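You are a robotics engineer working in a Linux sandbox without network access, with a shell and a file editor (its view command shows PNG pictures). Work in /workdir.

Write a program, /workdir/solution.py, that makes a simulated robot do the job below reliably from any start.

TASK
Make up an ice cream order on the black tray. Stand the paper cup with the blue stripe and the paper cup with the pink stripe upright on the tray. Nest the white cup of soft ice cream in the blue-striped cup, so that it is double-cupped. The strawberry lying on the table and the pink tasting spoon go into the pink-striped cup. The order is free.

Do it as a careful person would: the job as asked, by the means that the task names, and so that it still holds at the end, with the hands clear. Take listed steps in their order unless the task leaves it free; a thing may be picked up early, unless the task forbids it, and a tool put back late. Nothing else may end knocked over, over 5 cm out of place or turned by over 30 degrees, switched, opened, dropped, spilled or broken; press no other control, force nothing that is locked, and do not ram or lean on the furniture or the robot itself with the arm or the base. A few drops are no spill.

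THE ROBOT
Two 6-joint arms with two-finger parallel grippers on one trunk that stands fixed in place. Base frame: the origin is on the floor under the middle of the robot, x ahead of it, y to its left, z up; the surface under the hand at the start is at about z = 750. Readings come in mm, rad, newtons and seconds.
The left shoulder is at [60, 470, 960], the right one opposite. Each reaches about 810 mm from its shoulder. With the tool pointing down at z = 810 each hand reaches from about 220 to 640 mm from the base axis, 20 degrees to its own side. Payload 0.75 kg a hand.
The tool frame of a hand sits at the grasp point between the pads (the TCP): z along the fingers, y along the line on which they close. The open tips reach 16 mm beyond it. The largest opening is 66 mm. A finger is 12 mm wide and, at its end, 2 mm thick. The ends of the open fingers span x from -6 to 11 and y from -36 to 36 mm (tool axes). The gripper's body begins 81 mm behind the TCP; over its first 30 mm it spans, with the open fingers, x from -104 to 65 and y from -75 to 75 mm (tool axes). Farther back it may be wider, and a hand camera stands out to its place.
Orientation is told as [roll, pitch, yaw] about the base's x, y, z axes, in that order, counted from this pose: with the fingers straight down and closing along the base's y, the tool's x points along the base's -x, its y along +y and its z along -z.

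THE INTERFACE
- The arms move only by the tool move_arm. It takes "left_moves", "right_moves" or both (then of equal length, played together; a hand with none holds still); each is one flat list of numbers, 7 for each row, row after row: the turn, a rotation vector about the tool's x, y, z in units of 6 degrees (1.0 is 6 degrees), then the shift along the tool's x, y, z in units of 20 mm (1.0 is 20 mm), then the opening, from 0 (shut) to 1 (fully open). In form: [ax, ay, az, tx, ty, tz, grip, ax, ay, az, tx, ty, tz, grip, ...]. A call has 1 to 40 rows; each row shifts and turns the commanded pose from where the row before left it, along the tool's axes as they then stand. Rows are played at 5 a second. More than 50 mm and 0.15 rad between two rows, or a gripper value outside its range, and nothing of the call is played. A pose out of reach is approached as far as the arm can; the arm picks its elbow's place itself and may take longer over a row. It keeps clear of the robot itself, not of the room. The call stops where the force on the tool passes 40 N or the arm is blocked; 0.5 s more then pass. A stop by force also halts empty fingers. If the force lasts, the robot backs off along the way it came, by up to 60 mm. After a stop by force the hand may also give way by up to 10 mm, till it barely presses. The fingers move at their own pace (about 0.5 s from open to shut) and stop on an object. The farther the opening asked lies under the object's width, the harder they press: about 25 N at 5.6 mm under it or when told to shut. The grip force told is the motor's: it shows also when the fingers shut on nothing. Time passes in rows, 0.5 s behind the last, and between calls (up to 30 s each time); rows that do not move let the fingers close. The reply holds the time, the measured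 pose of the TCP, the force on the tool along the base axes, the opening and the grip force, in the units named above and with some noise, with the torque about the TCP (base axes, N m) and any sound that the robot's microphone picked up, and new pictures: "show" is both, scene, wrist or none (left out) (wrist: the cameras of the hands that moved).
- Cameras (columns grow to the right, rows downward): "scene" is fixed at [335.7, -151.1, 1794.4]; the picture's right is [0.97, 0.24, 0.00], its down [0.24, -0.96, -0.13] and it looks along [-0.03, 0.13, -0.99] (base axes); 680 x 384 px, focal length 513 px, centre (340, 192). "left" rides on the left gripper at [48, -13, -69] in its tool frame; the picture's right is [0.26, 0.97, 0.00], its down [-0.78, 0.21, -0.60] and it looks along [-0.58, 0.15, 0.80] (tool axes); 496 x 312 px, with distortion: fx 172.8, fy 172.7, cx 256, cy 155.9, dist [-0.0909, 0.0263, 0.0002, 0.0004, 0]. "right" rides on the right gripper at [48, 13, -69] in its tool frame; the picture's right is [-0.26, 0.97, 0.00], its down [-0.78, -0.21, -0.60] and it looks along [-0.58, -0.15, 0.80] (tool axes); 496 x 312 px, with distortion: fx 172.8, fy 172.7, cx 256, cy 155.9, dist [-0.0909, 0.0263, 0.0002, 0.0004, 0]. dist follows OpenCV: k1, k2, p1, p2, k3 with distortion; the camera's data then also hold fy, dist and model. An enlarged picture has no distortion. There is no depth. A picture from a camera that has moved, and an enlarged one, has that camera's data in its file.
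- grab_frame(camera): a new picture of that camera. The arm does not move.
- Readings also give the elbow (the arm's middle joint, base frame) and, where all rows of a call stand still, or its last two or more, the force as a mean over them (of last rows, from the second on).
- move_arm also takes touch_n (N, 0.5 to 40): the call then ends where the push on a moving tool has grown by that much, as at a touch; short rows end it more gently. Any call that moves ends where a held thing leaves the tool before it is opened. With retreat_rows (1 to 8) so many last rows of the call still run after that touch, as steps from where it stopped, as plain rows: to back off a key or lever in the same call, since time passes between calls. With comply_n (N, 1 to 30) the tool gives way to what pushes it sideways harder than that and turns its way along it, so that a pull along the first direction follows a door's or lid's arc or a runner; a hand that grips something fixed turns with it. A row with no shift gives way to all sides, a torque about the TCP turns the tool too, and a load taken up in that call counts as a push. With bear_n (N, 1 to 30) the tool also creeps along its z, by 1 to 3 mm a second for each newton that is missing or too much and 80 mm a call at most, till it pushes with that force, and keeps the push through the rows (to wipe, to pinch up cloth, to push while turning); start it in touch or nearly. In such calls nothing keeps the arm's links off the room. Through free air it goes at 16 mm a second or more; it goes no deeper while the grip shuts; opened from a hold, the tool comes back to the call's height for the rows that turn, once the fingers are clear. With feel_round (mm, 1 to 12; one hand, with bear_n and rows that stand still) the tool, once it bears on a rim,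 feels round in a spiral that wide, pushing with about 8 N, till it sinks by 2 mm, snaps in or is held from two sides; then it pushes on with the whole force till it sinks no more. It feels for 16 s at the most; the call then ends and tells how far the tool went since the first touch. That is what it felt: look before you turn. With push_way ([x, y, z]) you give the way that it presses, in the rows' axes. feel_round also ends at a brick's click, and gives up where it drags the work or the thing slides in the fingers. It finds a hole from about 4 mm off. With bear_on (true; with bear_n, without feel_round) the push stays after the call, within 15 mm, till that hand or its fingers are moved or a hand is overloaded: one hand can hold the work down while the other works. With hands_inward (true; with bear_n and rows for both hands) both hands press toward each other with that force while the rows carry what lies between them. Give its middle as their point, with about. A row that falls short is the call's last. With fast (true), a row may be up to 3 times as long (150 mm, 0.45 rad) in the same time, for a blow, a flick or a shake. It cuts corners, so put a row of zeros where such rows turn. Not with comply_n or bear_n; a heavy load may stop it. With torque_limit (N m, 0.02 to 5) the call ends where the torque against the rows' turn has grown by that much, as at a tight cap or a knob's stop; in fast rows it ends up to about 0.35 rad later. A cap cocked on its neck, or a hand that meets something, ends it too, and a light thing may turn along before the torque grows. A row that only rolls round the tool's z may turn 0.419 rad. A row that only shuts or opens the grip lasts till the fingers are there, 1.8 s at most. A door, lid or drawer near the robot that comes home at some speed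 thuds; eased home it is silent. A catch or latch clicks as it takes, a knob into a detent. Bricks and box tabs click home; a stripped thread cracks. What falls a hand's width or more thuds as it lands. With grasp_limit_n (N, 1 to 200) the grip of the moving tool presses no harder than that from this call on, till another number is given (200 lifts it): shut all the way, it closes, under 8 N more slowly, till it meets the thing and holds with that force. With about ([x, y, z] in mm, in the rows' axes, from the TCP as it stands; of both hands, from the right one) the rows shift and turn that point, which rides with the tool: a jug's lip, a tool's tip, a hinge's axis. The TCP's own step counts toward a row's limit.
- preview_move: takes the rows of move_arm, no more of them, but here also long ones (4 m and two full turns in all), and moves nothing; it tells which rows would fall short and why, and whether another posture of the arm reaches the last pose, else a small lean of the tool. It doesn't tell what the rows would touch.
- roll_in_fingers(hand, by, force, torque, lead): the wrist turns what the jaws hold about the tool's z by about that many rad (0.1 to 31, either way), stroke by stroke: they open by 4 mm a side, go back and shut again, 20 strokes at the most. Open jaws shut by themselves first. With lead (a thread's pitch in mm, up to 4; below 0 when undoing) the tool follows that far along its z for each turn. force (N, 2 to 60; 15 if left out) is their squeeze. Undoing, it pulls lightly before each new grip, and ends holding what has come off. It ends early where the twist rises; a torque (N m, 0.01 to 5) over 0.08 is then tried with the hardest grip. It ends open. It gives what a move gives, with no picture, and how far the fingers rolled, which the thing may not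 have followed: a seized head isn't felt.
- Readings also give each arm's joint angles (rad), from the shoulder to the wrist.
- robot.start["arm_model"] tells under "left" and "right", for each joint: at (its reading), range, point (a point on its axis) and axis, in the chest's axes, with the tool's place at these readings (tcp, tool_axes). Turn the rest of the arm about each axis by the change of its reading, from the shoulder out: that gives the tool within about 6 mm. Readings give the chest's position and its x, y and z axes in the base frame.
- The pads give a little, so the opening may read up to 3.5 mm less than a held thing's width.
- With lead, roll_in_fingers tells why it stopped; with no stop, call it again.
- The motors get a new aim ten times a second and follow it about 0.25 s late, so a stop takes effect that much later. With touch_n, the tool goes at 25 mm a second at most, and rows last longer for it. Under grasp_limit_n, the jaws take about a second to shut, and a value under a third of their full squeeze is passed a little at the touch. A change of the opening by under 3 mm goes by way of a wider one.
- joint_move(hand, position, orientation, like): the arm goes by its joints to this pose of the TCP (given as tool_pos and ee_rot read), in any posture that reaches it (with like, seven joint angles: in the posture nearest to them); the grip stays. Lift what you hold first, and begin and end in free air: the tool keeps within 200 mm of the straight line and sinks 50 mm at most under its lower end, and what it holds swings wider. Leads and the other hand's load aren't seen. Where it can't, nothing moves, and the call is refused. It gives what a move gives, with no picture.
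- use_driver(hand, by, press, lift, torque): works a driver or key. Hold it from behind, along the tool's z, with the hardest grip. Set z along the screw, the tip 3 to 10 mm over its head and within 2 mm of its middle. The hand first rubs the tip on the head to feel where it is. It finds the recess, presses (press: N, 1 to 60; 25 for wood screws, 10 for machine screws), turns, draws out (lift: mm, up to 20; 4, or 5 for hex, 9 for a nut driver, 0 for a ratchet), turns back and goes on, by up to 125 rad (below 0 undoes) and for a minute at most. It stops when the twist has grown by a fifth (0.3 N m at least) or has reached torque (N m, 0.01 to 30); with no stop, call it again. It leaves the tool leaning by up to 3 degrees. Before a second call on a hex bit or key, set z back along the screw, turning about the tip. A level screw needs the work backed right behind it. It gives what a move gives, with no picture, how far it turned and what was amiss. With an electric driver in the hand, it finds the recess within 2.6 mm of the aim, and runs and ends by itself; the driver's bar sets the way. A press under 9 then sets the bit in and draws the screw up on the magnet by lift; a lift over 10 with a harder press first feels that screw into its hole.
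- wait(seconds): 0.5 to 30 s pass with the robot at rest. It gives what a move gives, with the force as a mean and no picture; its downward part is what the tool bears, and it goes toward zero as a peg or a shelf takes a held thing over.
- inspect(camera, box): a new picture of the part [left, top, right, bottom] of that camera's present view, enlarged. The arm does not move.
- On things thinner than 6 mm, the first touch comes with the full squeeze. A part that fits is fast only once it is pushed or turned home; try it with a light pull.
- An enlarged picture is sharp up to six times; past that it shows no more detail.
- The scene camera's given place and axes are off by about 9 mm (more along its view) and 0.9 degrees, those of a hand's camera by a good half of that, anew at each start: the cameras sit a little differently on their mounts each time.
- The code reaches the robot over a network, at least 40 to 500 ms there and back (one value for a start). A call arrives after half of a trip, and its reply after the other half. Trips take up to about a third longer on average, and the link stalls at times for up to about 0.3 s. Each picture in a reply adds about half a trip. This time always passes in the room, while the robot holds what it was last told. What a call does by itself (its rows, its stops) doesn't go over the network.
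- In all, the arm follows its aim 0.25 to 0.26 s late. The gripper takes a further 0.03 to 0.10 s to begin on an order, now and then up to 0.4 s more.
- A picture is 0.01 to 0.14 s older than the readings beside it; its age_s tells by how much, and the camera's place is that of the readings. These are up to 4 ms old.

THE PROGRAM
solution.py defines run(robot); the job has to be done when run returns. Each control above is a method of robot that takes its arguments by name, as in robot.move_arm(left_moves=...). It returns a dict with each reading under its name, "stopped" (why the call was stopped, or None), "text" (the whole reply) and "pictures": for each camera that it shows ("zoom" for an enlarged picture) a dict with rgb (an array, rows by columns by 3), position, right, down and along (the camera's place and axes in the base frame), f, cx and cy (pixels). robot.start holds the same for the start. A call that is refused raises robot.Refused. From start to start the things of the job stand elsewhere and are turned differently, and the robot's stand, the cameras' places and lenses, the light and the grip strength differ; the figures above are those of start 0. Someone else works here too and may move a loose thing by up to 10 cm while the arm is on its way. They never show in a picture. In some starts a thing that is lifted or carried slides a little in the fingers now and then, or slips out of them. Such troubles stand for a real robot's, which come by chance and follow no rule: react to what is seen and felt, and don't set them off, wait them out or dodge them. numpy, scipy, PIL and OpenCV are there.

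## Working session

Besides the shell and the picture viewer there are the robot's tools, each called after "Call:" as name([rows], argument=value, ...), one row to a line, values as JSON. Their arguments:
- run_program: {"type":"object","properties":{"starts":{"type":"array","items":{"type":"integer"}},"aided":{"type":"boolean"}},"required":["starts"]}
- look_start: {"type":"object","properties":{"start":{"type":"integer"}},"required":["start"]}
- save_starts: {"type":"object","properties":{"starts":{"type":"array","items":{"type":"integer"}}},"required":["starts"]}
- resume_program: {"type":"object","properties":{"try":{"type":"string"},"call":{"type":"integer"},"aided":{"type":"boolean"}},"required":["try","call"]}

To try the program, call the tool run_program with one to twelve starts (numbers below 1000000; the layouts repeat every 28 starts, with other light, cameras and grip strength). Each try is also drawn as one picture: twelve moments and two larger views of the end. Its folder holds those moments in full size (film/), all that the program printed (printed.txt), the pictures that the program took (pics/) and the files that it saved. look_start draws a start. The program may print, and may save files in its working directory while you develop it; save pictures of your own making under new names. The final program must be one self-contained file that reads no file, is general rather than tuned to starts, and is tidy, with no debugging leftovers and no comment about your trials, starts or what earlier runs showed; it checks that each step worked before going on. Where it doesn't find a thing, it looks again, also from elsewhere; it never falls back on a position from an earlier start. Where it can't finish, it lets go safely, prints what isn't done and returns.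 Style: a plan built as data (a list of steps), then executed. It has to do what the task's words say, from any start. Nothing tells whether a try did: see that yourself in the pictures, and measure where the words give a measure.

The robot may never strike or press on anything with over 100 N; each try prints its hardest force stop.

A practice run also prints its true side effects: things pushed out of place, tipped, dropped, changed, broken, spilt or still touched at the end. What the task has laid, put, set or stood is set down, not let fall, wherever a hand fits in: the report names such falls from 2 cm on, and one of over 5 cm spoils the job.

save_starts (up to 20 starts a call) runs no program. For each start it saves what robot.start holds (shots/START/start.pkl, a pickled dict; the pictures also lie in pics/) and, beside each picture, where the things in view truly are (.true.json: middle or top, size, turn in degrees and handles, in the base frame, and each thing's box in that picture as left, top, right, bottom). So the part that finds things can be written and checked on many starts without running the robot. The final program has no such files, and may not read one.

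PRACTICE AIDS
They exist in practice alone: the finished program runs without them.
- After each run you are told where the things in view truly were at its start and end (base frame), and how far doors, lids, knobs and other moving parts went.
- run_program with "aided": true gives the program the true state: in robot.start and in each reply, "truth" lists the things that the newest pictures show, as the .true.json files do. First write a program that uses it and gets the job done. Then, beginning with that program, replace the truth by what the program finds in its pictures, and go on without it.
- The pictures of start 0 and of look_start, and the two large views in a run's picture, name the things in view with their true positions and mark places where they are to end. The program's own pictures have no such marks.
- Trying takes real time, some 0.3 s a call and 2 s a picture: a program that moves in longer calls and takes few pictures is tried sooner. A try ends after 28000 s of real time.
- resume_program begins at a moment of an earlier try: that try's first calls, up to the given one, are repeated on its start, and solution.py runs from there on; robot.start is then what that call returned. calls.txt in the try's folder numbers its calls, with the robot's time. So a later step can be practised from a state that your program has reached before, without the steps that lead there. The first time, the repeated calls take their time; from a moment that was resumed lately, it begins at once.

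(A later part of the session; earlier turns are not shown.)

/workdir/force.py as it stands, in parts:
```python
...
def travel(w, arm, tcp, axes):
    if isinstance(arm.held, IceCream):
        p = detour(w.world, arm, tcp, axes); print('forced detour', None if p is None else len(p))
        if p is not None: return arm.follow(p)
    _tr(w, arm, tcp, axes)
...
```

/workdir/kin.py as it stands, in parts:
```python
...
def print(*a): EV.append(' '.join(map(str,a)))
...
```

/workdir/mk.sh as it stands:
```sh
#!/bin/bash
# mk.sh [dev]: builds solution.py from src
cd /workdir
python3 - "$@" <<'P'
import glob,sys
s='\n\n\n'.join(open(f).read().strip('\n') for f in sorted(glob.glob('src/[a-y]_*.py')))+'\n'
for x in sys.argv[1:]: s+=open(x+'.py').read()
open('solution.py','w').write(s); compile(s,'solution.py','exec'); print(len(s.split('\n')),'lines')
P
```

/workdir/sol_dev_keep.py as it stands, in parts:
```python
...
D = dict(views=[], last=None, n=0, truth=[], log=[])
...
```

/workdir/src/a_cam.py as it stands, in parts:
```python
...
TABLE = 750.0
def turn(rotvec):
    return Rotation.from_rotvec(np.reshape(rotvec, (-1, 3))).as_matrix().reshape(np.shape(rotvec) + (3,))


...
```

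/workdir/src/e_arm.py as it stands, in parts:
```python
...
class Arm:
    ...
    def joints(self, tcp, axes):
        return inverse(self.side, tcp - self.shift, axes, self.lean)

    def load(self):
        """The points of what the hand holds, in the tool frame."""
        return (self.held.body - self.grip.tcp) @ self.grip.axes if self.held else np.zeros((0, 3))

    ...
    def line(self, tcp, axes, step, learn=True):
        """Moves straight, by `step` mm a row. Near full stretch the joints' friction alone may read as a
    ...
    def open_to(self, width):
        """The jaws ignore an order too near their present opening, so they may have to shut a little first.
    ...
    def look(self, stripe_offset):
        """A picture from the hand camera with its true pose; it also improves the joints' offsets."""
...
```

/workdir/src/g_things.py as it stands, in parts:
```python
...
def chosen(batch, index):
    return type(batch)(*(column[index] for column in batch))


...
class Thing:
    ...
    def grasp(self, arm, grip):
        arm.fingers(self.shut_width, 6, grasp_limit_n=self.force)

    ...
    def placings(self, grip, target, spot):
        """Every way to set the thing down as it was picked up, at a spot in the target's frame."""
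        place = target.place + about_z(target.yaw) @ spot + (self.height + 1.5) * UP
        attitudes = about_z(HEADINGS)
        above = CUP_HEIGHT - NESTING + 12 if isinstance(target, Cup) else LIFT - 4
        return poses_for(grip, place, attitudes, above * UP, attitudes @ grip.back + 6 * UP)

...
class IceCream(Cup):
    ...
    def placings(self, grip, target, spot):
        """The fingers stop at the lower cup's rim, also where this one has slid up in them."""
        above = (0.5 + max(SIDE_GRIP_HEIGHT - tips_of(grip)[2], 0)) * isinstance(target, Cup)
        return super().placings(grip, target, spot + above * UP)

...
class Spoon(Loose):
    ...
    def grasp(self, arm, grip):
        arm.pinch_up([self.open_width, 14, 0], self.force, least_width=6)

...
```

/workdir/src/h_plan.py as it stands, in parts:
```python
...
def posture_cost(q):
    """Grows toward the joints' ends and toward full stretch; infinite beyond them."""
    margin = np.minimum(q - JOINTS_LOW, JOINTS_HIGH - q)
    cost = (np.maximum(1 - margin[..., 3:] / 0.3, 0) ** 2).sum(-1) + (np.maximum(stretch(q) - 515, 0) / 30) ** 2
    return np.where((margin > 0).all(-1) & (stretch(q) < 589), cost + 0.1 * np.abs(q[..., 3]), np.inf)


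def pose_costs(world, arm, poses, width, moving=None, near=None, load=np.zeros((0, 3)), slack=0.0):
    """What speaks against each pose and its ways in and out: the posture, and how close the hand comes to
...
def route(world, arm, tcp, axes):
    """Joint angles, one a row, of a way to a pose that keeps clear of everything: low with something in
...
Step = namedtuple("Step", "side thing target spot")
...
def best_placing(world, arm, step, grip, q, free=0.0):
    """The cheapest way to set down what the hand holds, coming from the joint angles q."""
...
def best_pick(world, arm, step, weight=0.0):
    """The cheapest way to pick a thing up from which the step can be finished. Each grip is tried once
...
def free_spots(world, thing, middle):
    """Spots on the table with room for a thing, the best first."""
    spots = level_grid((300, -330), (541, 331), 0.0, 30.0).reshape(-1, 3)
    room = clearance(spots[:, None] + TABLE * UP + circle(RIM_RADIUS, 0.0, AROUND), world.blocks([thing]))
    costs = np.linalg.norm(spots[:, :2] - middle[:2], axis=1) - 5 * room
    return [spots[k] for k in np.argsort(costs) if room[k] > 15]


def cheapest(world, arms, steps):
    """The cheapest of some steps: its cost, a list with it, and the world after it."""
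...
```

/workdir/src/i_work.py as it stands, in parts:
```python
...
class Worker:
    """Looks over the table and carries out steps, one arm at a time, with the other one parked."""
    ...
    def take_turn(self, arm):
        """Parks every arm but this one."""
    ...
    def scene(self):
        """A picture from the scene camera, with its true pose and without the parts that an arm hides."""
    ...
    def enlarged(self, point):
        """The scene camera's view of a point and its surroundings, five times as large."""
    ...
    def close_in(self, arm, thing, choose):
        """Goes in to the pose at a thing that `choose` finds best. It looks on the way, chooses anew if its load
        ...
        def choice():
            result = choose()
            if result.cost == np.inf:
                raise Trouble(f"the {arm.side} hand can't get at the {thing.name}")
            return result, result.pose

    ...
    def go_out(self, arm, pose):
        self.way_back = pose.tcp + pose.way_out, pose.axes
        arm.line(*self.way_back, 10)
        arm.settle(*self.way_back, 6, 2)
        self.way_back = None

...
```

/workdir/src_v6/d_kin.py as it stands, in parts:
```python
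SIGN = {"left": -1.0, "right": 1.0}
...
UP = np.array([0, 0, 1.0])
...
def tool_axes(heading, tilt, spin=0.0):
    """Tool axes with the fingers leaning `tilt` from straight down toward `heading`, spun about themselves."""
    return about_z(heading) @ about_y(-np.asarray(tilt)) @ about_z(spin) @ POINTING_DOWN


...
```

View /workdir/chk3.png

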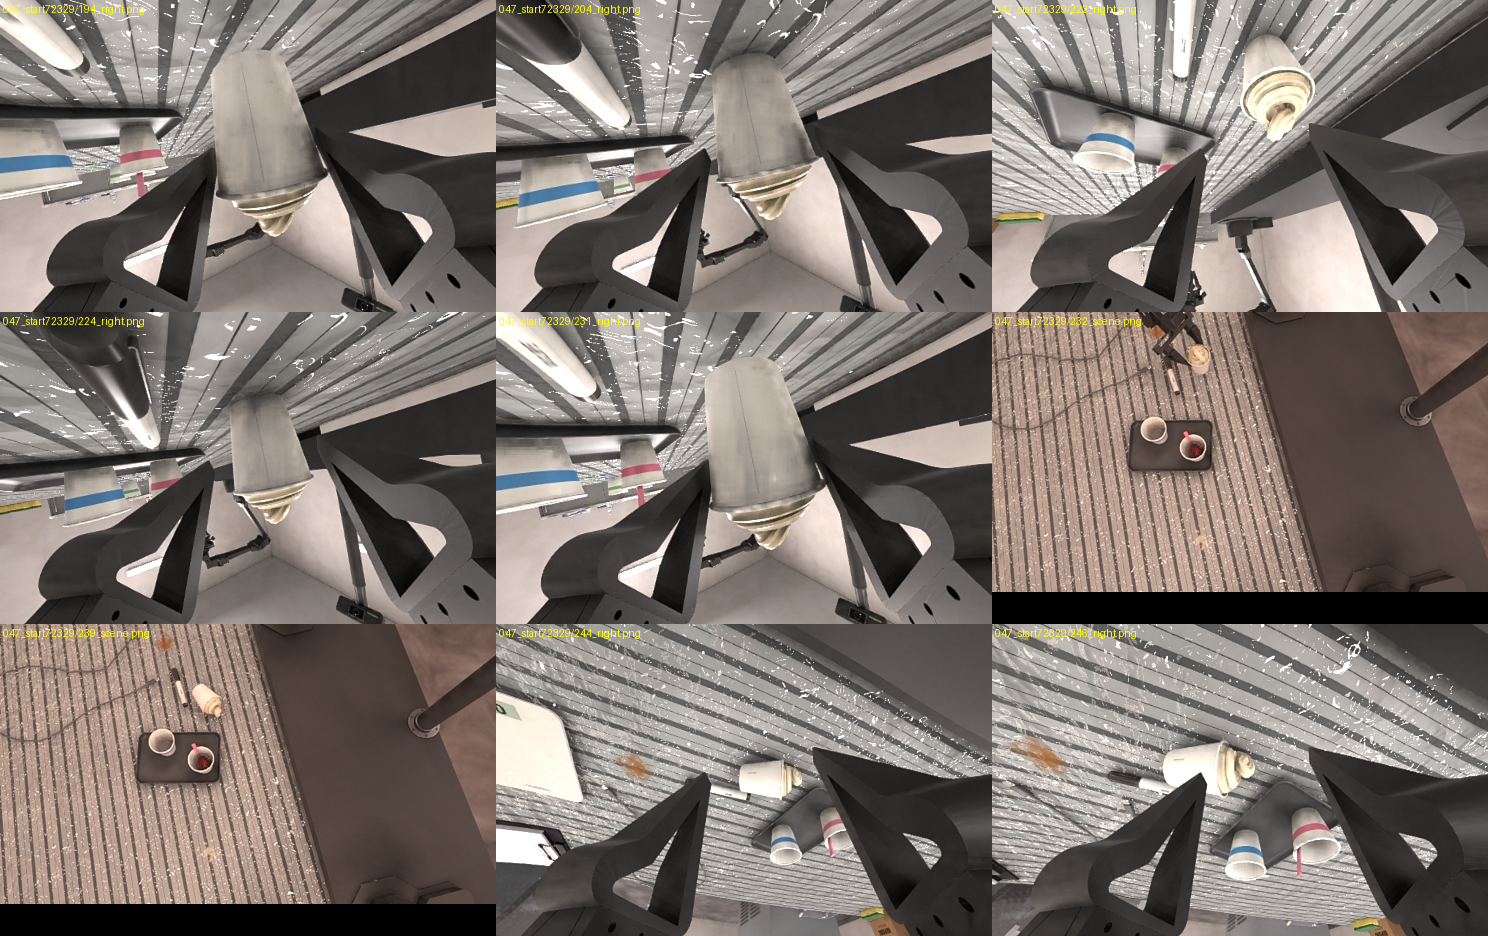

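```bash
cd /workdir && ls runs | wc -l; ls runs | cut -c1-3 | uniq -c | awk '{printf "%s:%s ",$2,$1}'; echo; grep -H "slipped\|isn't in the\|hangs" runs/*/printed.txt | sed 's/runs.//; s/.printed.txt//' | cut -c1-120 | tail -40; echo; grep -H "left the tool" runs/*/log.txt | sed 's/runs.//; s/.log.txt//' | cut -c1-150 | tail -40
```

```text
143
003:1 004:2 005:1 006:1 007:1 008:1 009:1 010:1 011:2 012:1 013:4 014:1 015:1 016:1 017:2 018:1 019:1 020:12 021:1 022:1 023:4 024:12 025:12 026:1 027:1 028:1 029:1 030:1 031:1 032:1 033:1 034:1 035:12 036:12 037:1 038:1 039:1 040:1 041:1 042:1 043:12 044:12 045:12 046:1 047:2 
013_start113:Trying again: the spoon slipped from the left hand.
017_start119:Trying again: the pink cup isn't in the left hand.
020_start142:Trying again: the white cup isn't in the right hand.
020_start144:Trying again: the blue cup isn't in the right hand.
020_start147:Trying again: the pink cup isn't in the right hand.
020_start147:Trying again: the blue cup isn't in the right hand.
020_start148:Trying again: the spoon isn't in the left hand.
020_start152:Trying again: the pink cup isn't in the left hand.
020_start152:Trying again: the blue cup isn't in the right hand.
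024_start168:Trying again: the spoon slipped from the left hand.
024_start183:Trying again: the pink cup slipped from the right hand.
024_start186:Trying again: the pink cup isn't in the left hand.
025_start207:Trying again: the spoon slipped from the left hand.
036_start245:Trying again: the spoon isn't in the right hand.
036_start250:Trying again: the pink cup slipped from the left hand.
039_start252:Trying again: the white cup hangs in the open right hand.
041_start252:Trying again: the white cup isn't in the right hand.
042_start252:Trying again: the white cup isn't in the right hand.
043_start1019:Trying again: the spoon isn't in the left hand.
047_start72329:Trying again: the white cup slipped from the right hand.

024_start168:   !! call 33 move_arm stopped in row 9 (left hand): the held thing left the tool; the commanded pose is now the measured one
024_start183:   !! call 88 move_arm stopped in row 4 (right hand): the held thing left the tool; the commanded pose is now the measured one
025_start207:   !! call 29 move_arm stopped in row 3 (left hand): the held thing left the tool; the commanded pose is now the measured one
036_start250:   !! call 89 move_arm stopped in row 14 (left hand): the held thing left the tool; the commanded pose is now the measured one
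```

```bash
cd /workdir && for r in 024_start183 036_start250; do echo == $r; grep -B3 -A6 "left the tool" runs/$r/log.txt | cut -c1-210; done; echo == 142; grep -B5 -A3 "isn't in" runs/020_start142/log.txt | cut -c1-210; for r in 041 042; do echo == $r; grep -B4 -A7 "isn't in" runs/${r}_*/log.txt | cut -c1-230; done; echo; grep -h "holds white cup" runs/02[45]*/log.txt runs/03[56]*/log.txt | awk '{print}' | grep -v "refit \[0. 0. 0.\]" | cut -c1-220 | head
```

```text
== 024_start183
  [23 c81] right look at tcp [458.6  85.8 863. ] corr [0.4 0.2 1.5]
      in place pink cup: True (array([ 0. , -0.8,  0.8]), 0.76) [1.  6.1]
    c87 fingers 0: opening 20.3 squeeze 11.0 tcp [458.8  86.  822. ] tilt 40 stretch 559
   !! call 88 move_arm stopped in row 4 (right hand): the held thing left the tool; the commanded pose is now the measured one
  [24 c90] holds pink cup: False None refit [0. 0. 0.] turn 0 op 0.0 sq 1.5 tcp [458.   85.3 858.9] model-true [30.7 -3.7 35.8] tilt 0 vs 0
Trying again: the pink cup slipped from the right hand.
  [25 c91] holds pink cup: False None refit [0. 0. 0.] turn 0 op 0.0 sq 1.5 tcp [458.   85.3 858.9] model-true [30.7 -3.7 35.8] tilt 0 vs 0
    c93 fingers 24: opening 23.8 squeeze 0.0 tcp [457.3  84.7 856.7] tilt 40 stretch 559
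SURVEY (call 95)
  [26 c97] scene, offset 6.171995077799714
== 036_start250
  [28 c88] scene, offset -3.6822269845900024
      blue cup: found [0.76] [337.7 -52.7 750. ] in table  moved 0.1 err [0.7 0.3]
      white cup: found [0.46] [ 300.5 -246.6  750. ] in table  moved 0.2 err [ 1.5 -0.6]
   !! call 89 move_arm stopped in row 14 (left hand): the held thing left the tool; the commanded pose is now the measured one
  [29 c91] holds pink cup: False None refit [0. 0. 0.] turn 0 op 0.0 sq 16.2 tcp [491.1 138.9 855.8] model-true [ 42.4 -67.2  33.2] tilt 9 vs 0
Trying again: the pink cup slipped from the left hand.
  [30 c92] holds pink cup: False None refit [0. 0. 0.] turn 0 op 0.0 sq 16.2 tcp [491.1 138.9 855.8] model-true [ 42.4 -67.2  33.2] tilt 9 vs 0
    c94 fingers 24: opening 24.0 squeeze 0.1 tcp [491.6 139.  857.1] tilt 40 stretch 508
SURVEY (call 95)
  [31 c97] scene, offset -3.6822269845900024
== 142
== 041
    c30 fingers 66: opening 66.0 squeeze 0.2 tcp [ 278.1 -227.2  846.4] tilt 54 stretch 470
   open {'name': 'small white ice cream cup', 'centre': [279.0, -236.0, 804.0], 'size': [69.0, 69.0, 108.0], 'yaw': 170.0, 'tilt': 0, 'foot_top_z': [750.0, 858.0]}
    c33 fingers 57: opening 57.0 squeeze 0.3 tcp [ 277.9 -227.2  846.4] tilt 54 stretch 469
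  [12 c34] holds white cup: False None refit [0. 0. 0.] turn 0 op 57.0 sq 0.3 tcp [ 277.9 -227.2  846.4] model-true [-1.2 -5.6 35.6] tilt 0 vs 1
Trying again: the white cup isn't in the right hand.
  [13 c35] holds white cup: False None refit [0. 0. 0.] turn 0 op 57.0 sq 0.3 tcp [ 277.9 -227.2  846.4] model-true [-1.2 -5.6 35.6] tilt 0 vs 1
    c37 fingers 66: opening 66.1 squeeze 0.1 tcp [ 277.8 -227.1  846.4] tilt 54 stretch 469
SURVEY (call 38)
  [14 c41] scene, offset -14.883717441486711
      tray: found 0.9 [ 548.4 -141.8  754. ] in None  err [ 1.4 -0.8] yaw err 0
      white cup: found [0.46, 0.22] [ 279.7 -237.9  750. ] in table  err [ 0.7 -1.9]
      spoon: NOT FOUND [] true [562.0, -153.0, 810.0] tilt 83 z [755.0, 865.0]
== 042
    c31 fingers 66: opening 66.1 squeeze 0.1 tcp [ 278.4 -230.5  845.1] tilt 55 stretch 469
   open {'name': 'small white ice cream cup', 'centre': [280.0, -237.0, 804.0], 'size': [69.0, 69.0, 108.0], 'yaw': 170.0, 'tilt': 0, 'foot_top_z': [750.0, 858.0]}
    c34 fingers 57: opening 57.0 squeeze 0.1 tcp [ 278.1 -229.6  845.4] tilt 55 stretch 469
  [12 c35] holds white cup: False None refit [0. 0. 0.] turn 0 op 57.0 sq 0.1 tcp [ 278.1 -229.6  845.4] model-true [-2.  -5.  34.8] tilt 0 vs 0
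Trying again: the white cup isn't in the right hand.
  [13 c36] holds white cup: False None refit [0. 0. 0.] turn 0 op 57.0 sq 0.1 tcp [ 278.1 -229.6  845.4] model-true [-2.  -5.  34.8] tilt 0 vs 0
    c38 fingers 66: opening 65.8 squeeze 0.1 tcp [ 278.7 -228.4  845.8] tilt 54 stretch 470
SURVEY (call 39)
  [14 c42] scene, offset -14.855833016585027
      tray: found 0.9 [ 548.4 -141.8  754. ] in None  err [ 1.4 -0.8] yaw err 0
      white cup: found [0.46, 0.22, 0.16] [ 280.  -238.2  750. ] in table  err [ 0.  -2.2]
      spoon: NOT FOUND [] true [562.0, -153.0, 810.0] tilt 83 z [755.0, 865.0]

  [58 c202] holds white cup: True s0.46 d[-5.7  0.5 -3.5] r[1. 7.] refit [-1.6  0.2  2.7] turn 7 op 64.9 sq 9.7 tcp [ 289.8 -250.8  842.1] model-true [ 0.6 -5.1  4.7] tilt 15 vs 7
  [61 c209] holds white cup: True s0.41 d[-10.2  -0.2   1.9] r[-0. 13.] refit [-3.2  0.2 -3.4] turn 13 op 63.7 sq 9.6 tcp [ 469.  -138.2  899.7] model-true [ 2.4 -4.9  1.9] tilt 14 vs 13
  [44 c145] holds white cup: True s0.55 d[-1.1 -0.5 -0.7] r[-1.  6.] refit [-5.3 -0.1 -0.4] turn 6 op 62.9 sq 9.9 tcp [419.2 -28.7 897.4] model-true [ 6.7  9.4 -0.3] tilt 0 vs 6
  [44 c151] holds white cup: True s0.52 d[0.4 0.3 2.8] r[ 0. -0.] refit [-0.2  0.1 -2.8] turn 0 op 61.6 sq 10.3 tcp [ 506.2 -242.2  899.5] model-true [-2.6 -3.6  0.8] tilt 0 vs 1
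  [40 c131] holds white cup: True s0.43 d[4.2 0.5 3.3] r[ 1. -1.] refit [-2.8  0.2 -3. ] turn 2 op 62.5 sq 10.5 tcp [474.8 -33.3 898.9] model-true [3.4 6.6 2.6] tilt 0 vs 1
  [42 c134] holds white cup: True s0.38 d[-5.4 -1.9  3.6] r[-1.  4.] refit [ 1.5  0.5 -3.9] turn 4 op 63.2 sq 10.2 tcp [ 362.4 -228.8  842.1] model-true [-1.5  7.7  4. ] tilt 1 vs 4
  [45 c139] holds white cup: True s0.45 d[ 7.   2.2 -9.2] r[ 2. -2.] refit [-4.9  0.6  9.7] turn 3 op 64.5 sq 10.2 tcp [458.1  -2.  897.4] model-true [1.7 4.6 1.4] tilt 3 vs 3
  [47 c151] holds white cup: True s0.30 d[ 0.7 -0.1  2.6] r[0. 1.] refit [-1.9  0.5 -2.8] turn 1 op 62.7 sq 10.8 tcp [ 392.6 -308.6  842.2] model-true [ 7.5 -5.2  2.2] tilt 1 vs 2
  [16 c49] holds white cup: True s0.28 d[ 4.5 -3.4  4.8] r[-3. -4.] refit [-0.1  0.4 -3.6] turn 5 op 61.9 sq 9.9 tcp [ 341.7 -239.6  843.4] model-true [-4.8 -7.2  5.3] tilt 0 vs 5
  [183 c585] holds white cup: True s0.32 d[ 1.  -4.   6.9] r[-4. -1.] refit [ 0.2 -0.  -6.5] turn 4 op 60.8 sq 10.2 tcp [ 441.8 -286.1  843.9] model-true [ -8.4 -11.7   6.1] tilt 0 vs 5grep: runs/020_start142/log.txt: No such file or directory
```

```bash
cd /workdir && rm -rf src_v7 && cp -r src src_v7 && cat > tip.py <<'E'

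# practice only: lays cups on their sides
def lay_down(w, name, rng, spot=None):
    world = w.world; thing = world[name]
    spots = free_spots(world, thing, np.array([rng.uniform(330, 520), thing.place[1] * rng.uniform(0, 1)]))
    for sp in spots[:6]:
        cost, steps, _ = cheapest(world, w.arms, [Step(s, name, 'table', sp) for s in SIGN])
        if steps: break
    step = steps[0]; arm = w.arms[step.side]; w.take_turn(arm); arm.free_width = thing.open_width; arm.open_to(thing.open_width)
    pick = w.close_in(arm, thing, lambda: best_pick(world, arm, step, 0.7)); thing.grasp(arm, pick.grip)
    arm.held, arm.grip = thing, pick.grip; w.go_out(arm, pick.pose)
    for _ in range(40):
        poses = thing.placings(arm.grip, world['table'], step.spot); costs = pose_costs(world, arm, poses, thing.open_width, thing, load=arm.load(), slack=3)
        k = rng.choice(np.nonzero(costs < costs.min() + 2)[0]) if np.isfinite(costs.min()) else None
        pose = best_placing(world, arm, step, arm.grip, arm.q).pose if k is None else chosen(poses, k)
        tcp = pose.tcp + 45 * UP; flat = pose.axes[:, 1] * [1, 1, 0]; flat /= np.linalg.norm(flat)
        cands = [turn(s * 1.05 * flat) @ pose.axes for s in (1, -1)]
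        axes = min(cands, key=lambda a: a[2, 2])
        if np.isfinite(posture_cost(arm.joints(tcp, axes))) and posture_cost(arm.joints(tcp, axes)) < 2 and route(world, arm, tcp, pose.axes) is not None: break
    w.travel(arm, tcp, pose.axes); arm.line(tcp, axes, 10)
    low = (tcp + arm.load() @ axes.T)[:, 2].min() - TABLE - 4
    arm.line(tcp - low * UP, axes, 10); arm.held = None; arm.open_to(thing.open_width)
    arm.line(arm.pose[0] - 60 * axes[:, 2] + 40 * UP, axes, 8); arm.line(np.append(arm.pose[0][:2], 930), axes, 15)
    thing.place = thing.holder = None
    print('LAID', name, 'call', D['n'])
_survey = Worker.survey
def survey(w):
    _survey(w)
    if not D.get('laid'):
        D['laid'] = True; rng = np.random.default_rng(int(abs(w.robot.start['left_joint angles'][0]) * 1e6 + abs(w.stripe_offset or 0) * 1e3))
        for name in TIPPED(rng): lay_down(w, name, rng)
        AFTER(w); _survey(w)
Worker.survey = survey
def TIPPED(rng): return [['white cup'], ['white cup'], ['pink cup'], ['blue cup']][rng.integers(4)]
def AFTER(w): pass
E
cat > tipdata.py <<'E'

def TIPPED(rng): return ['white cup', ['pink cup', 'blue cup'][rng.integers(2)]]
class Done(Exception): pass
def AFTER(w):
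    w.take_turn(None); w.scene(); T = [t for t in D['truth'] if 'cup' in t['name'] and t['tilt'] > 40]; print('LYING', T)
    for t in T:
        c = np.array(t['centre'], float); w.enlarged(c)
        arm = w.arms['left' if c[1] > 0 else 'right']; w.take_turn(arm)
        for z, dx in ((960, -60), (880, -30)):
            try: w.travel(arm, c * [1, 1, 0] + [dx, 0, z], tool_axes(SIGN[arm.side] * 0.8 + np.pi * 0, 0.15)); arm.look(w.stripe_offset)
            except Trouble as e: print(e)
    raise Done
_run2 = run
def run(robot):
    try: _run2(robot)
    except Done: pass
E
./mk.sh dev tip tipdata
```

```text
1977 lines
```

Call:
run_program(starts=[300,301,302,303,305,306], aided=true)

```text
start 300: the program ran to its end; ended at 604 s after 223 calls; force stops 0; side effects: served cup tipped; picture: runs/048_start300/film.png
truly, at the start (base frame, mm): blue striped paper cup middle [240.0, -22.0, 786.0], turned 58.0 degrees; serving tray middle [588.0, -58.0, 758.0], turned -61.0 degrees; small white ice cream cup middle [290.0, -248.0, 804.0], turned -37.0 degrees; pink striped paper cup middle [378.0, 73.0, 786.0], turned -1.0 degrees; strawberry middle [579.0, 207.0, 765.0], turned -76.0 degrees; tasting spoon middle [259.0, 127.0, 752.0], turned -55.0 degrees; marker pen middle [500.0, -270.0, 759.0], turned -85.0 degrees; tasting spoon middle [621.0, 453.0, 752.0], turned -89.0 degrees; tasting spoon middle [657.0, 445.0, 752.0], turned -85.0 degrees; data lead plug middle [578.0, -315.0, 753.0], turned -165.0 degrees
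truly, at the end (base frame, mm): blue striped paper cup middle [525.0, -92.0, 790.0], turned -34.0 degrees; serving tray middle [588.0, -58.0, 758.0], turned -61.0 degrees; small white ice cream cup middle [360.0, -118.0, 781.0], turned -12.0 degrees; pink striped paper cup middle [630.0, -67.0, 790.0], turned -43.0 degrees; strawberry middle [633.0, -68.0, 773.0], turned -129.0 degrees; tasting spoon middle [642.0, -61.0, 804.0], turned 160.0 degrees; sundae bowl middle [290.0, -620.0, 773.0], turned -90.0 degrees; paper cup middle [505.0, 590.0, 786.0], turned -40.0 degrees; sundae bowl middle [290.0, -755.0, 773.0], turned -90.0 degrees; kitchen scale tare button middle [464.0, -695.0, 769.0], slid to -0.0 (shut 0.0, open 2.0); paper cup middle [510.0, 690.0, 786.0], turned -90.0 degrees; kitchen scale middle [550.0, -640.0, 759.0], turned -90.0 degrees; marker pen middle [500.0, -270.0, 759.0], turned -85.0 degrees; green striped paper cup middle [615.0, 590.0, 786.0], turned 160.0 degrees; data lead plug middle [606.0, -502.0, 753.0], turned -140.0 degrees; tasting spoon middle [621.0, 453.0, 752.0], turned -89.0 degrees
truly, parts that move: kitchen scale tare button slides from 0 (shut) to 2 (open) mm: -0 at the start, -0 to -0 on the way, -0 at the end; dial turns from 0 (shut) to 355 (open) degrees: 0 at the start, 0 to 0 on the way, 0 at the end
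Trying again: the left arm can't reach [404.  62. 865.].
Not done: the white cup is not in its place (blue cup).
wall 767 calls 223

start 301: the program ran to its end; ended at 756 s after 287 calls; force stops 0; side effects: served cup tipped; marker was pushed out of place; picture: runs/048_start301/film.png
truly, at the start (base frame, mm): blue striped paper cup middle [267.0, -168.0, 786.0], turned -24.0 degrees; serving tray middle [473.0, 42.0, 758.0], turned -1.0 degrees; small white ice cream cup middle [304.0, -275.0, 804.0], turned 123.0 degrees; pink striped paper cup middle [328.0, 184.0, 786.0], turned -155.0 degrees; strawberry middle [582.0, 252.0, 765.0], turned 56.0 degrees; tasting spoon middle [349.0, -69.0, 752.0], turned 92.0 degrees; marker pen middle [500.0, -270.0, 759.0], turned -85.0 degrees; data lead plug middle [578.0, -315.0, 753.0], turned -165.0 degrees
truly, at the end (base frame, mm): blue striped paper cup middle [448.0, -33.0, 790.0], turned -105.0 degrees; serving tray middle [473.0, 42.0, 758.0], turned -1.0 degrees; small white ice cream cup middle [546.0, -205.0, 781.0], turned 178.0 degrees; pink striped paper cup middle [501.0, 118.0, 790.0], turned -4.0 degrees; strawberry middle [505.0, 126.0, 770.0], turned 174.0 degrees; tasting spoon middle [481.0, 109.0, 809.0], turned 0.0 degrees; sundae bowl middle [290.0, -620.0, 773.0], turned -90.0 degrees; paper cup middle [505.0, 590.0, 786.0], turned -40.0 degrees; kitchen scale tare button middle [464.0, -695.0, 769.0], slid to -0.0 (shut 0.0, open 2.0); sundae bowl middle [290.0, -755.0, 773.0], turned -90.0 degrees; paper cup middle [510.0, 690.0, 786.0], turned -90.0 degrees; kitchen scale middle [550.0, -640.0, 759.0], turned -90.0 degrees; green striped paper cup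 middle [615.0, 590.0, 786.0], turned 160.0 degrees; data lead plug middle [606.0, -502.0, 753.0], turned -140.0 degrees; tasting spoon middle [621.0, 453.0, 752.0], turned -89.0 degrees; dial middle [480.0, -820.0, 798.0], turned to 0.0 degrees (shut 0.0, open 355.0)
truly, parts that move: kitchen scale tare button slides from 0 (shut) to 2 (open) mm: -0 at the start, -0 to -0 on the way, -0 at the end; dial turns from 0 (shut) to 355 (open) degrees: 0 at the start, 0 to 0 on the way, 0 at the end
Trying again: the right arm can't reach [ 494. -212.  865.].
Trying again: the white cup is no longer where it was.
Trying again: the white cup is no longer where it was.
Trying again: the white cup is no longer where it was.
Trying again: the white cup is no longer where it was.
Not done: the white cup is not in its place (blue cup).
wall 951 calls 287

start 302: the program ran to its end; ended at 112 s after 59 calls; force stops 0; side effects: served cup tipped; paper cup tipped; picture: runs/048_start302/film.png
truly, at the start (base frame, mm): blue striped paper cup middle [418.0, 136.0, 786.0], turned -98.0 degrees; serving tray middle [613.0, 86.0, 758.0], turned -96.0 degrees; small white ice cream cup middle [419.0, -88.0, 804.0], turned 8.0 degrees; pink striped paper cup middle [402.0, 335.0, 786.0], turned 43.0 degrees; strawberry middle [685.0, 242.0, 765.0], turned 110.0 degrees; tasting spoon middle [271.0, 47.0, 752.0], turned 92.0 degrees; marker pen middle [500.0, -170.0, 759.0], turned -85.0 degrees; data lead plug middle [578.0, -215.0, 753.0], turned -165.0 degrees
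truly, at the end (base frame, mm): blue striped paper cup middle [370.0, 124.0, 779.0], turned -167.0 degrees; serving tray middle [613.0, 86.0, 758.0], turned -96.0 degrees; small white ice cream cup middle [453.0, -80.0, 781.0], turned 16.0 degrees; pink striped paper cup middle [402.0, 335.0, 786.0], turned 43.0 degrees; strawberry middle [685.0, 242.0, 765.0], turned 110.0 degrees; tasting spoon middle [271.0, 47.0, 752.0], turned 92.0 degrees; sundae bowl middle [290.0, -520.0, 773.0], turned -90.0 degrees; sundae bowl middle [290.0, -655.0, 773.0], turned -90.0 degrees; kitchen scale tare button middle [464.0, -595.0, 769.0], slid to -0.0 (shut 0.0, open 2.0); marker pen middle [500.0, -170.0, 759.0], turned -86.0 degrees; dial middle [480.0, -720.0, 798.0], turned to 0.0 degrees (shut 0.0, open 355.0); kitchen scale middle [550.0, -540.0, 759.0], turned -90.0 degrees; kitchen timer middle [480.0, -720.0, 767.0], turned -90.0 degrees; measuring jug middle [320.0, -860.0, 822.0], turned -70.0 degrees; data lead plug middle [578.0, -215.0, 753.0], turned -165.0 degrees; lid middle [620.0, -720.0, 829.0], turned -90.0 degrees
truly, parts that move: kitchen scale tare button slides from 0 (shut) to 2 (open) mm: -0 at the start, -0 to -0 on the way, -0 at the end; dial turns from 0 (shut) to 355 (open) degrees: 0 at the start, 0 to 0 on the way, 0 at the end
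Trying again: the left arm stopped short: a pose was out of reach.
Trying again: the left arm finds no free way to [ 300.  500. 1050.].
Trying again: the left arm finds no free way to [ 300.  500. 1050.].
Trying again: the left arm finds no free way to [ 300.  500. 1050.].
Trying again: the left arm finds no free way to [ 300.  500. 1050.].
Trying again: the left arm finds no free way to [ 300.  500. 1050.].
Trying again: the left arm finds no free way to [ 300.  500. 1050.].
Trying again: the left arm finds no free way to [ 300.  500. 1050.].
Trying again: the left arm finds no free way to [ 300.  500. 1050.].
Trying again: the left arm finds no free way to [ 300.  500. 1050.].
Trying again: the left arm finds no free way to [ 300.  500. 1050.].
Trying again: the left arm finds no free way to [ 300.  500. 1050.].
Not done: the spoon is not in its place (pink cup).
Not done: the strawberry is not in its place (pink cup).
Not done: the pink cup is not in its place (tray).
Not done: the blue cup is not in its place (tray).
Not done: the white cup is not in its place (blue cup).
wall 178 calls 59

start 303: the program ran to its end; ended at 508 s after 218 calls; force stops 0; side effects: served cup tipped; picture: runs/048_start303/film.png
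truly, at the start (base frame, mm): blue striped paper cup middle [326.0, 74.0, 786.0], turned -160.0 degrees; serving tray middle [650.0, 130.0, 758.0], turned 172.0 degrees; small white ice cream cup middle [352.0, -144.0, 804.0], turned 15.0 degrees; pink striped paper cup middle [478.0, 300.0, 786.0], turned 35.0 degrees; strawberry middle [617.0, 401.0, 765.0], turned 122.0 degrees; tasting spoon middle [261.0, 256.0, 752.0], turned 82.0 degrees; marker pen middle [550.0, -120.0, 759.0], turned -85.0 degrees
truly, at the end (base frame, mm): blue striped paper cup middle [657.0, 205.0, 790.0], turned -167.0 degrees; serving tray middle [650.0, 130.0, 758.0], turned 172.0 degrees; small white ice cream cup middle [438.0, -96.0, 782.0], turned 11.0 degrees; pink striped paper cup middle [617.0, 99.0, 790.0], turned 80.0 degrees; strawberry middle [616.0, 97.0, 775.0], turned 103.0 degrees; tasting spoon middle [635.0, 81.0, 811.0], turned 147.0 degrees; sundae bowl middle [340.0, -470.0, 773.0], turned -90.0 degrees; sundae bowl middle [340.0, -605.0, 773.0], turned -90.0 degrees; kitchen scale tare button middle [514.0, -545.0, 769.0], slid to -0.0 (shut 0.0, open 2.0); measuring jug middle [370.0, -810.0, 822.0], turned -70.0 degrees; kitchen timer middle [530.0, -670.0, 767.0], turned -90.0 degrees; kitchen scale middle [600.0, -490.0, 759.0], turned -90.0 degrees; paper cup middle [555.0, 740.0, 786.0], turned -40.0 degrees
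truly, parts that move: dial turns from 0 (shut) to 355 (open) degrees: 0 at the start, 0 to 0 on the way, 0 at the end; kitchen scale tare button slides from 0 (shut) to 2 (open) mm: -0 at the start, -0 to -0 on the way, -0 at the end
Trying again: the left arm can't reach [386.  33. 865.].
Trying again: the white cup is no longer where it was.
Not done: the white cup is not in its place (blue cup).
wall 700 calls 218

start 305: the program ran to its end; ended at 231 s after 96 calls; force stops 0; side effects: served cup tipped; paper cup tipped; paper cup was dropped, not set down; blue striped paper cup was let fall 29 cm into its place; picture: runs/048_start305/film.png
truly, at the start (base frame, mm): blue striped paper cup middle [283.0, -72.0, 786.0], turned -22.0 degrees; serving tray middle [557.0, -33.0, 758.0], turned -6.0 degrees; small white ice cream cup middle [338.0, -249.0, 804.0], turned 135.0 degrees; pink striped paper cup middle [471.0, 292.0, 786.0], turned 167.0 degrees; strawberry middle [588.0, 160.0, 765.0], turned 66.0 degrees; tasting spoon middle [342.0, 215.0, 752.0], turned -76.0 degrees; marker pen middle [500.0, -270.0, 759.0], turned -85.0 degrees; data lead plug middle [578.0, -315.0, 753.0], turned -165.0 degrees
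truly, at the end (base frame, mm): blue striped paper cup middle [579.0, 433.0, 786.0], turned 67.0 degrees; serving tray middle [557.0, -33.0, 758.0], turned -6.0 degrees; small white ice cream cup middle [393.0, -216.0, 781.0], turned 168.0 degrees; pink striped paper cup middle [371.0, 61.0, 779.0], turned 128.0 degrees; strawberry middle [588.0, 160.0, 765.0], turned 66.0 degrees; tasting spoon middle [342.0, 215.0, 752.0], turned -76.0 degrees; sundae bowl middle [290.0, -620.0, 773.0], turned -90.0 degrees; paper cup middle [505.0, 590.0, 786.0], turned -40.0 degrees; sundae bowl middle [290.0, -755.0, 773.0], turned -90.0 degrees; kitchen scale tare button middle [464.0, -695.0, 769.0], slid to -0.0 (shut 0.0, open 2.0); paper cup middle [510.0, 690.0, 786.0], turned -90.0 degrees; kitchen scale middle [550.0, -640.0, 759.0], turned -90.0 degrees; marker pen middle [500.0, -270.0, 759.0], turned -85.0 degrees; green striped paper cup middle [615.0, 590.0, 786.0], turned 160.0 degrees; data lead plug middle [606.0, -502.0, 753.0], turned -140.0 degrees; tasting spoon middle [621.0, 453.0, 752.0], turned -89.0 degrees
truly, parts that move: kitchen scale tare button slides from 0 (shut) to 2 (open) mm: -0 at the start, -0 to -0 on the way, -0 at the end; dial turns from 0 (shut) to 355 (open) degrees: 0 at the start, 0 to 0 on the way, 0 at the end
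Trying again: the left arm can't reach [329.  16. 886.].
Not done: the spoon is not in its place (pink cup).
Not done: the strawberry is not in its place (pink cup).
Not done: the pink cup is not in its place (tray).
Not done: the blue cup is not in its place (tray).
Not done: the white cup is not in its place (blue cup).
wall 332 calls 96

start 306: the program ran to its end; ended at 674 s after 278 calls; force stops 0; side effects: served cup tipped; picture: runs/048_start306/film.png
truly, at the start (base frame, mm): blue striped paper cup middle [337.0, -53.0, 786.0], turned -100.0 degrees; serving tray middle [611.0, -50.0, 758.0], turned 0.0 degrees; small white ice cream cup middle [299.0, -246.0, 804.0], turned 62.0 degrees; pink striped paper cup middle [428.0, 241.0, 786.0], turned 75.0 degrees; strawberry middle [659.0, 173.0, 765.0], turned -32.0 degrees; tasting spoon middle [287.0, 114.0, 752.0], turned -102.0 degrees; marker pen middle [500.0, -270.0, 759.0], turned -85.0 degrees
truly, at the end (base frame, mm): blue striped paper cup middle [581.0, -127.0, 790.0], turned -152.0 degrees; serving tray middle [613.0, -52.0, 758.0], turned 0.0 degrees; small white ice cream cup middle [441.0, -219.0, 781.0], turned 21.0 degrees; pink striped paper cup middle [587.0, 18.0, 790.0], turned -171.0 degrees; strawberry middle [583.0, 19.0, 779.0], turned -44.0 degrees; tasting spoon middle [602.0, 32.0, 808.0], turned -81.0 degrees; sundae bowl middle [290.0, -620.0, 773.0], turned -90.0 degrees; paper cup middle [505.0, 590.0, 786.0], turned -40.0 degrees; sundae bowl middle [290.0, -755.0, 773.0], turned -90.0 degrees; kitchen scale tare button middle [464.0, -695.0, 769.0], slid to -0.0 (shut 0.0, open 2.0); paper cup middle [510.0, 690.0, 786.0], turned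 -90.0 degrees; kitchen scale middle [550.0, -640.0, 759.0], turned -90.0 degrees; marker pen middle [500.0, -270.0, 759.0], turned -85.0 degrees; green striped paper cup middle [615.0, 590.0, 786.0], turned 160.0 degrees; data lead plug middle [606.0, -502.0, 753.0], turned -140.0 degrees; dial middle [480.0, -820.0, 798.0], turned to 0.0 degrees (shut 0.0, open 355.0)
truly, parts that move: kitchen scale tare button slides from 0 (shut) to 2 (open) mm: -0 at the start, -0 to -0 on the way, -0 at the end; dial turns from 0 (shut) to 355 (open) degrees: 0 at the start, 0 to 0 on the way, 0 at the end
Trying again: the left arm can't reach [451. 255. 865.].
Trying again: the spoon slipped from the left hand.
Not done: the white cup is not in its place (blue cup).
wall 999 calls 278
```

```bash
cd /workdir; ls; wc -l src/*; cat mk.sh; cat ed.py; diff -rq src src_v7; df -h . | tail -1
```

```text
a.txt
ar.py
armat.py
b.txt
cal.pkl
cal2.py
cal3.py
cal4.py
cal5.py
cal_data.py
chk1.png
chk2.png
chk3.png
clean_v6.py
cmpk.py
cream.pkl
data.py
dev.py
dg.sh
ed.py
ex1.py
ex2.py
ex3.py
ex4.py
ex5.py
ex6.py
ex7.py
ex8.py
exg.py
exlib.py
exp1.py
fing.py
fing2.py
force.py
fric.py
hf.py
hf2.py
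high.py
kin
kin.py
lg.py
lg2.py
lib0.py
load.py
logged.py
lv.py
mk.sh
mo.py
mock.py
mock2.py
mock3.py
mont.py
mset.py
mtest.py
oldcost.py
p1.py
p2.py
p3.py
pics
plot.py
post.py
pr.sh
reg.py
relprobe.py
runs
sheet.py
shots
show.py
show2.py
sim.py
sm.sh
sol_dev_keep.py
solution.py
sp.py
spset.py
spt.py
spv.py
src
src_v1
src_v2
src_v3
src_v4
src_v5
src_v6
src_v7
st.py
st2.py
start0
state.py
t.png
t.py
t1.py
t2.py
t3.py
t4.py
t_pink.png
tiles.py
tip.py
tipdata.py
tray_t.py
variant.txt
w
wc.sh
winprobe.py
wt.py
wt0.pkl
wt1.pkl
   79 src/a_cam.py
   77 src/b_level.py
   46 src/c_mount.py
   87 src/d_kin.py
  245 src/e_arm.py
  261 src/f_see.py
  421 src/g_things.py
  287 src/h_plan.py
  272 src/i_work.py
 1775 total
#!/bin/bash
# mk.sh [dev]: builds solution.py from src
cd /workdir
python3 - "$@" <<'P'
import glob,sys
s='\n\n\n'.join(open(f).read().strip('\n') for f in sorted(glob.glob('src/[a-y]_*.py')))+'\n'
for x in sys.argv[1:]: s+=open(x+'.py').read()
open('solution.py','w').write(s); compile(s,'solution.py','exec'); print(len(s.split('\n')),'lines')
P
def sub(p, a, b, new):
    s=open(p).read(); i=s.index(a); j=s.index(b,i) if b else len(s); open(p,'w').write(s[:i]+new+s[j:])
def rep(p, old, new):
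    s=open(p).read(); assert s.count(old)==1,(p,old,s.count(old)); open(p,'w').write(s.replace(old,new))
a,b,c,d,e,f,g,h,w=['/workdir/src/'+n+'.py' for n in 'a_cam b_level c_mount d_kin e_arm f_see g_things h_plan i_work'.split()]
/dev/vda        252G  4.7G   77G   6% /
```

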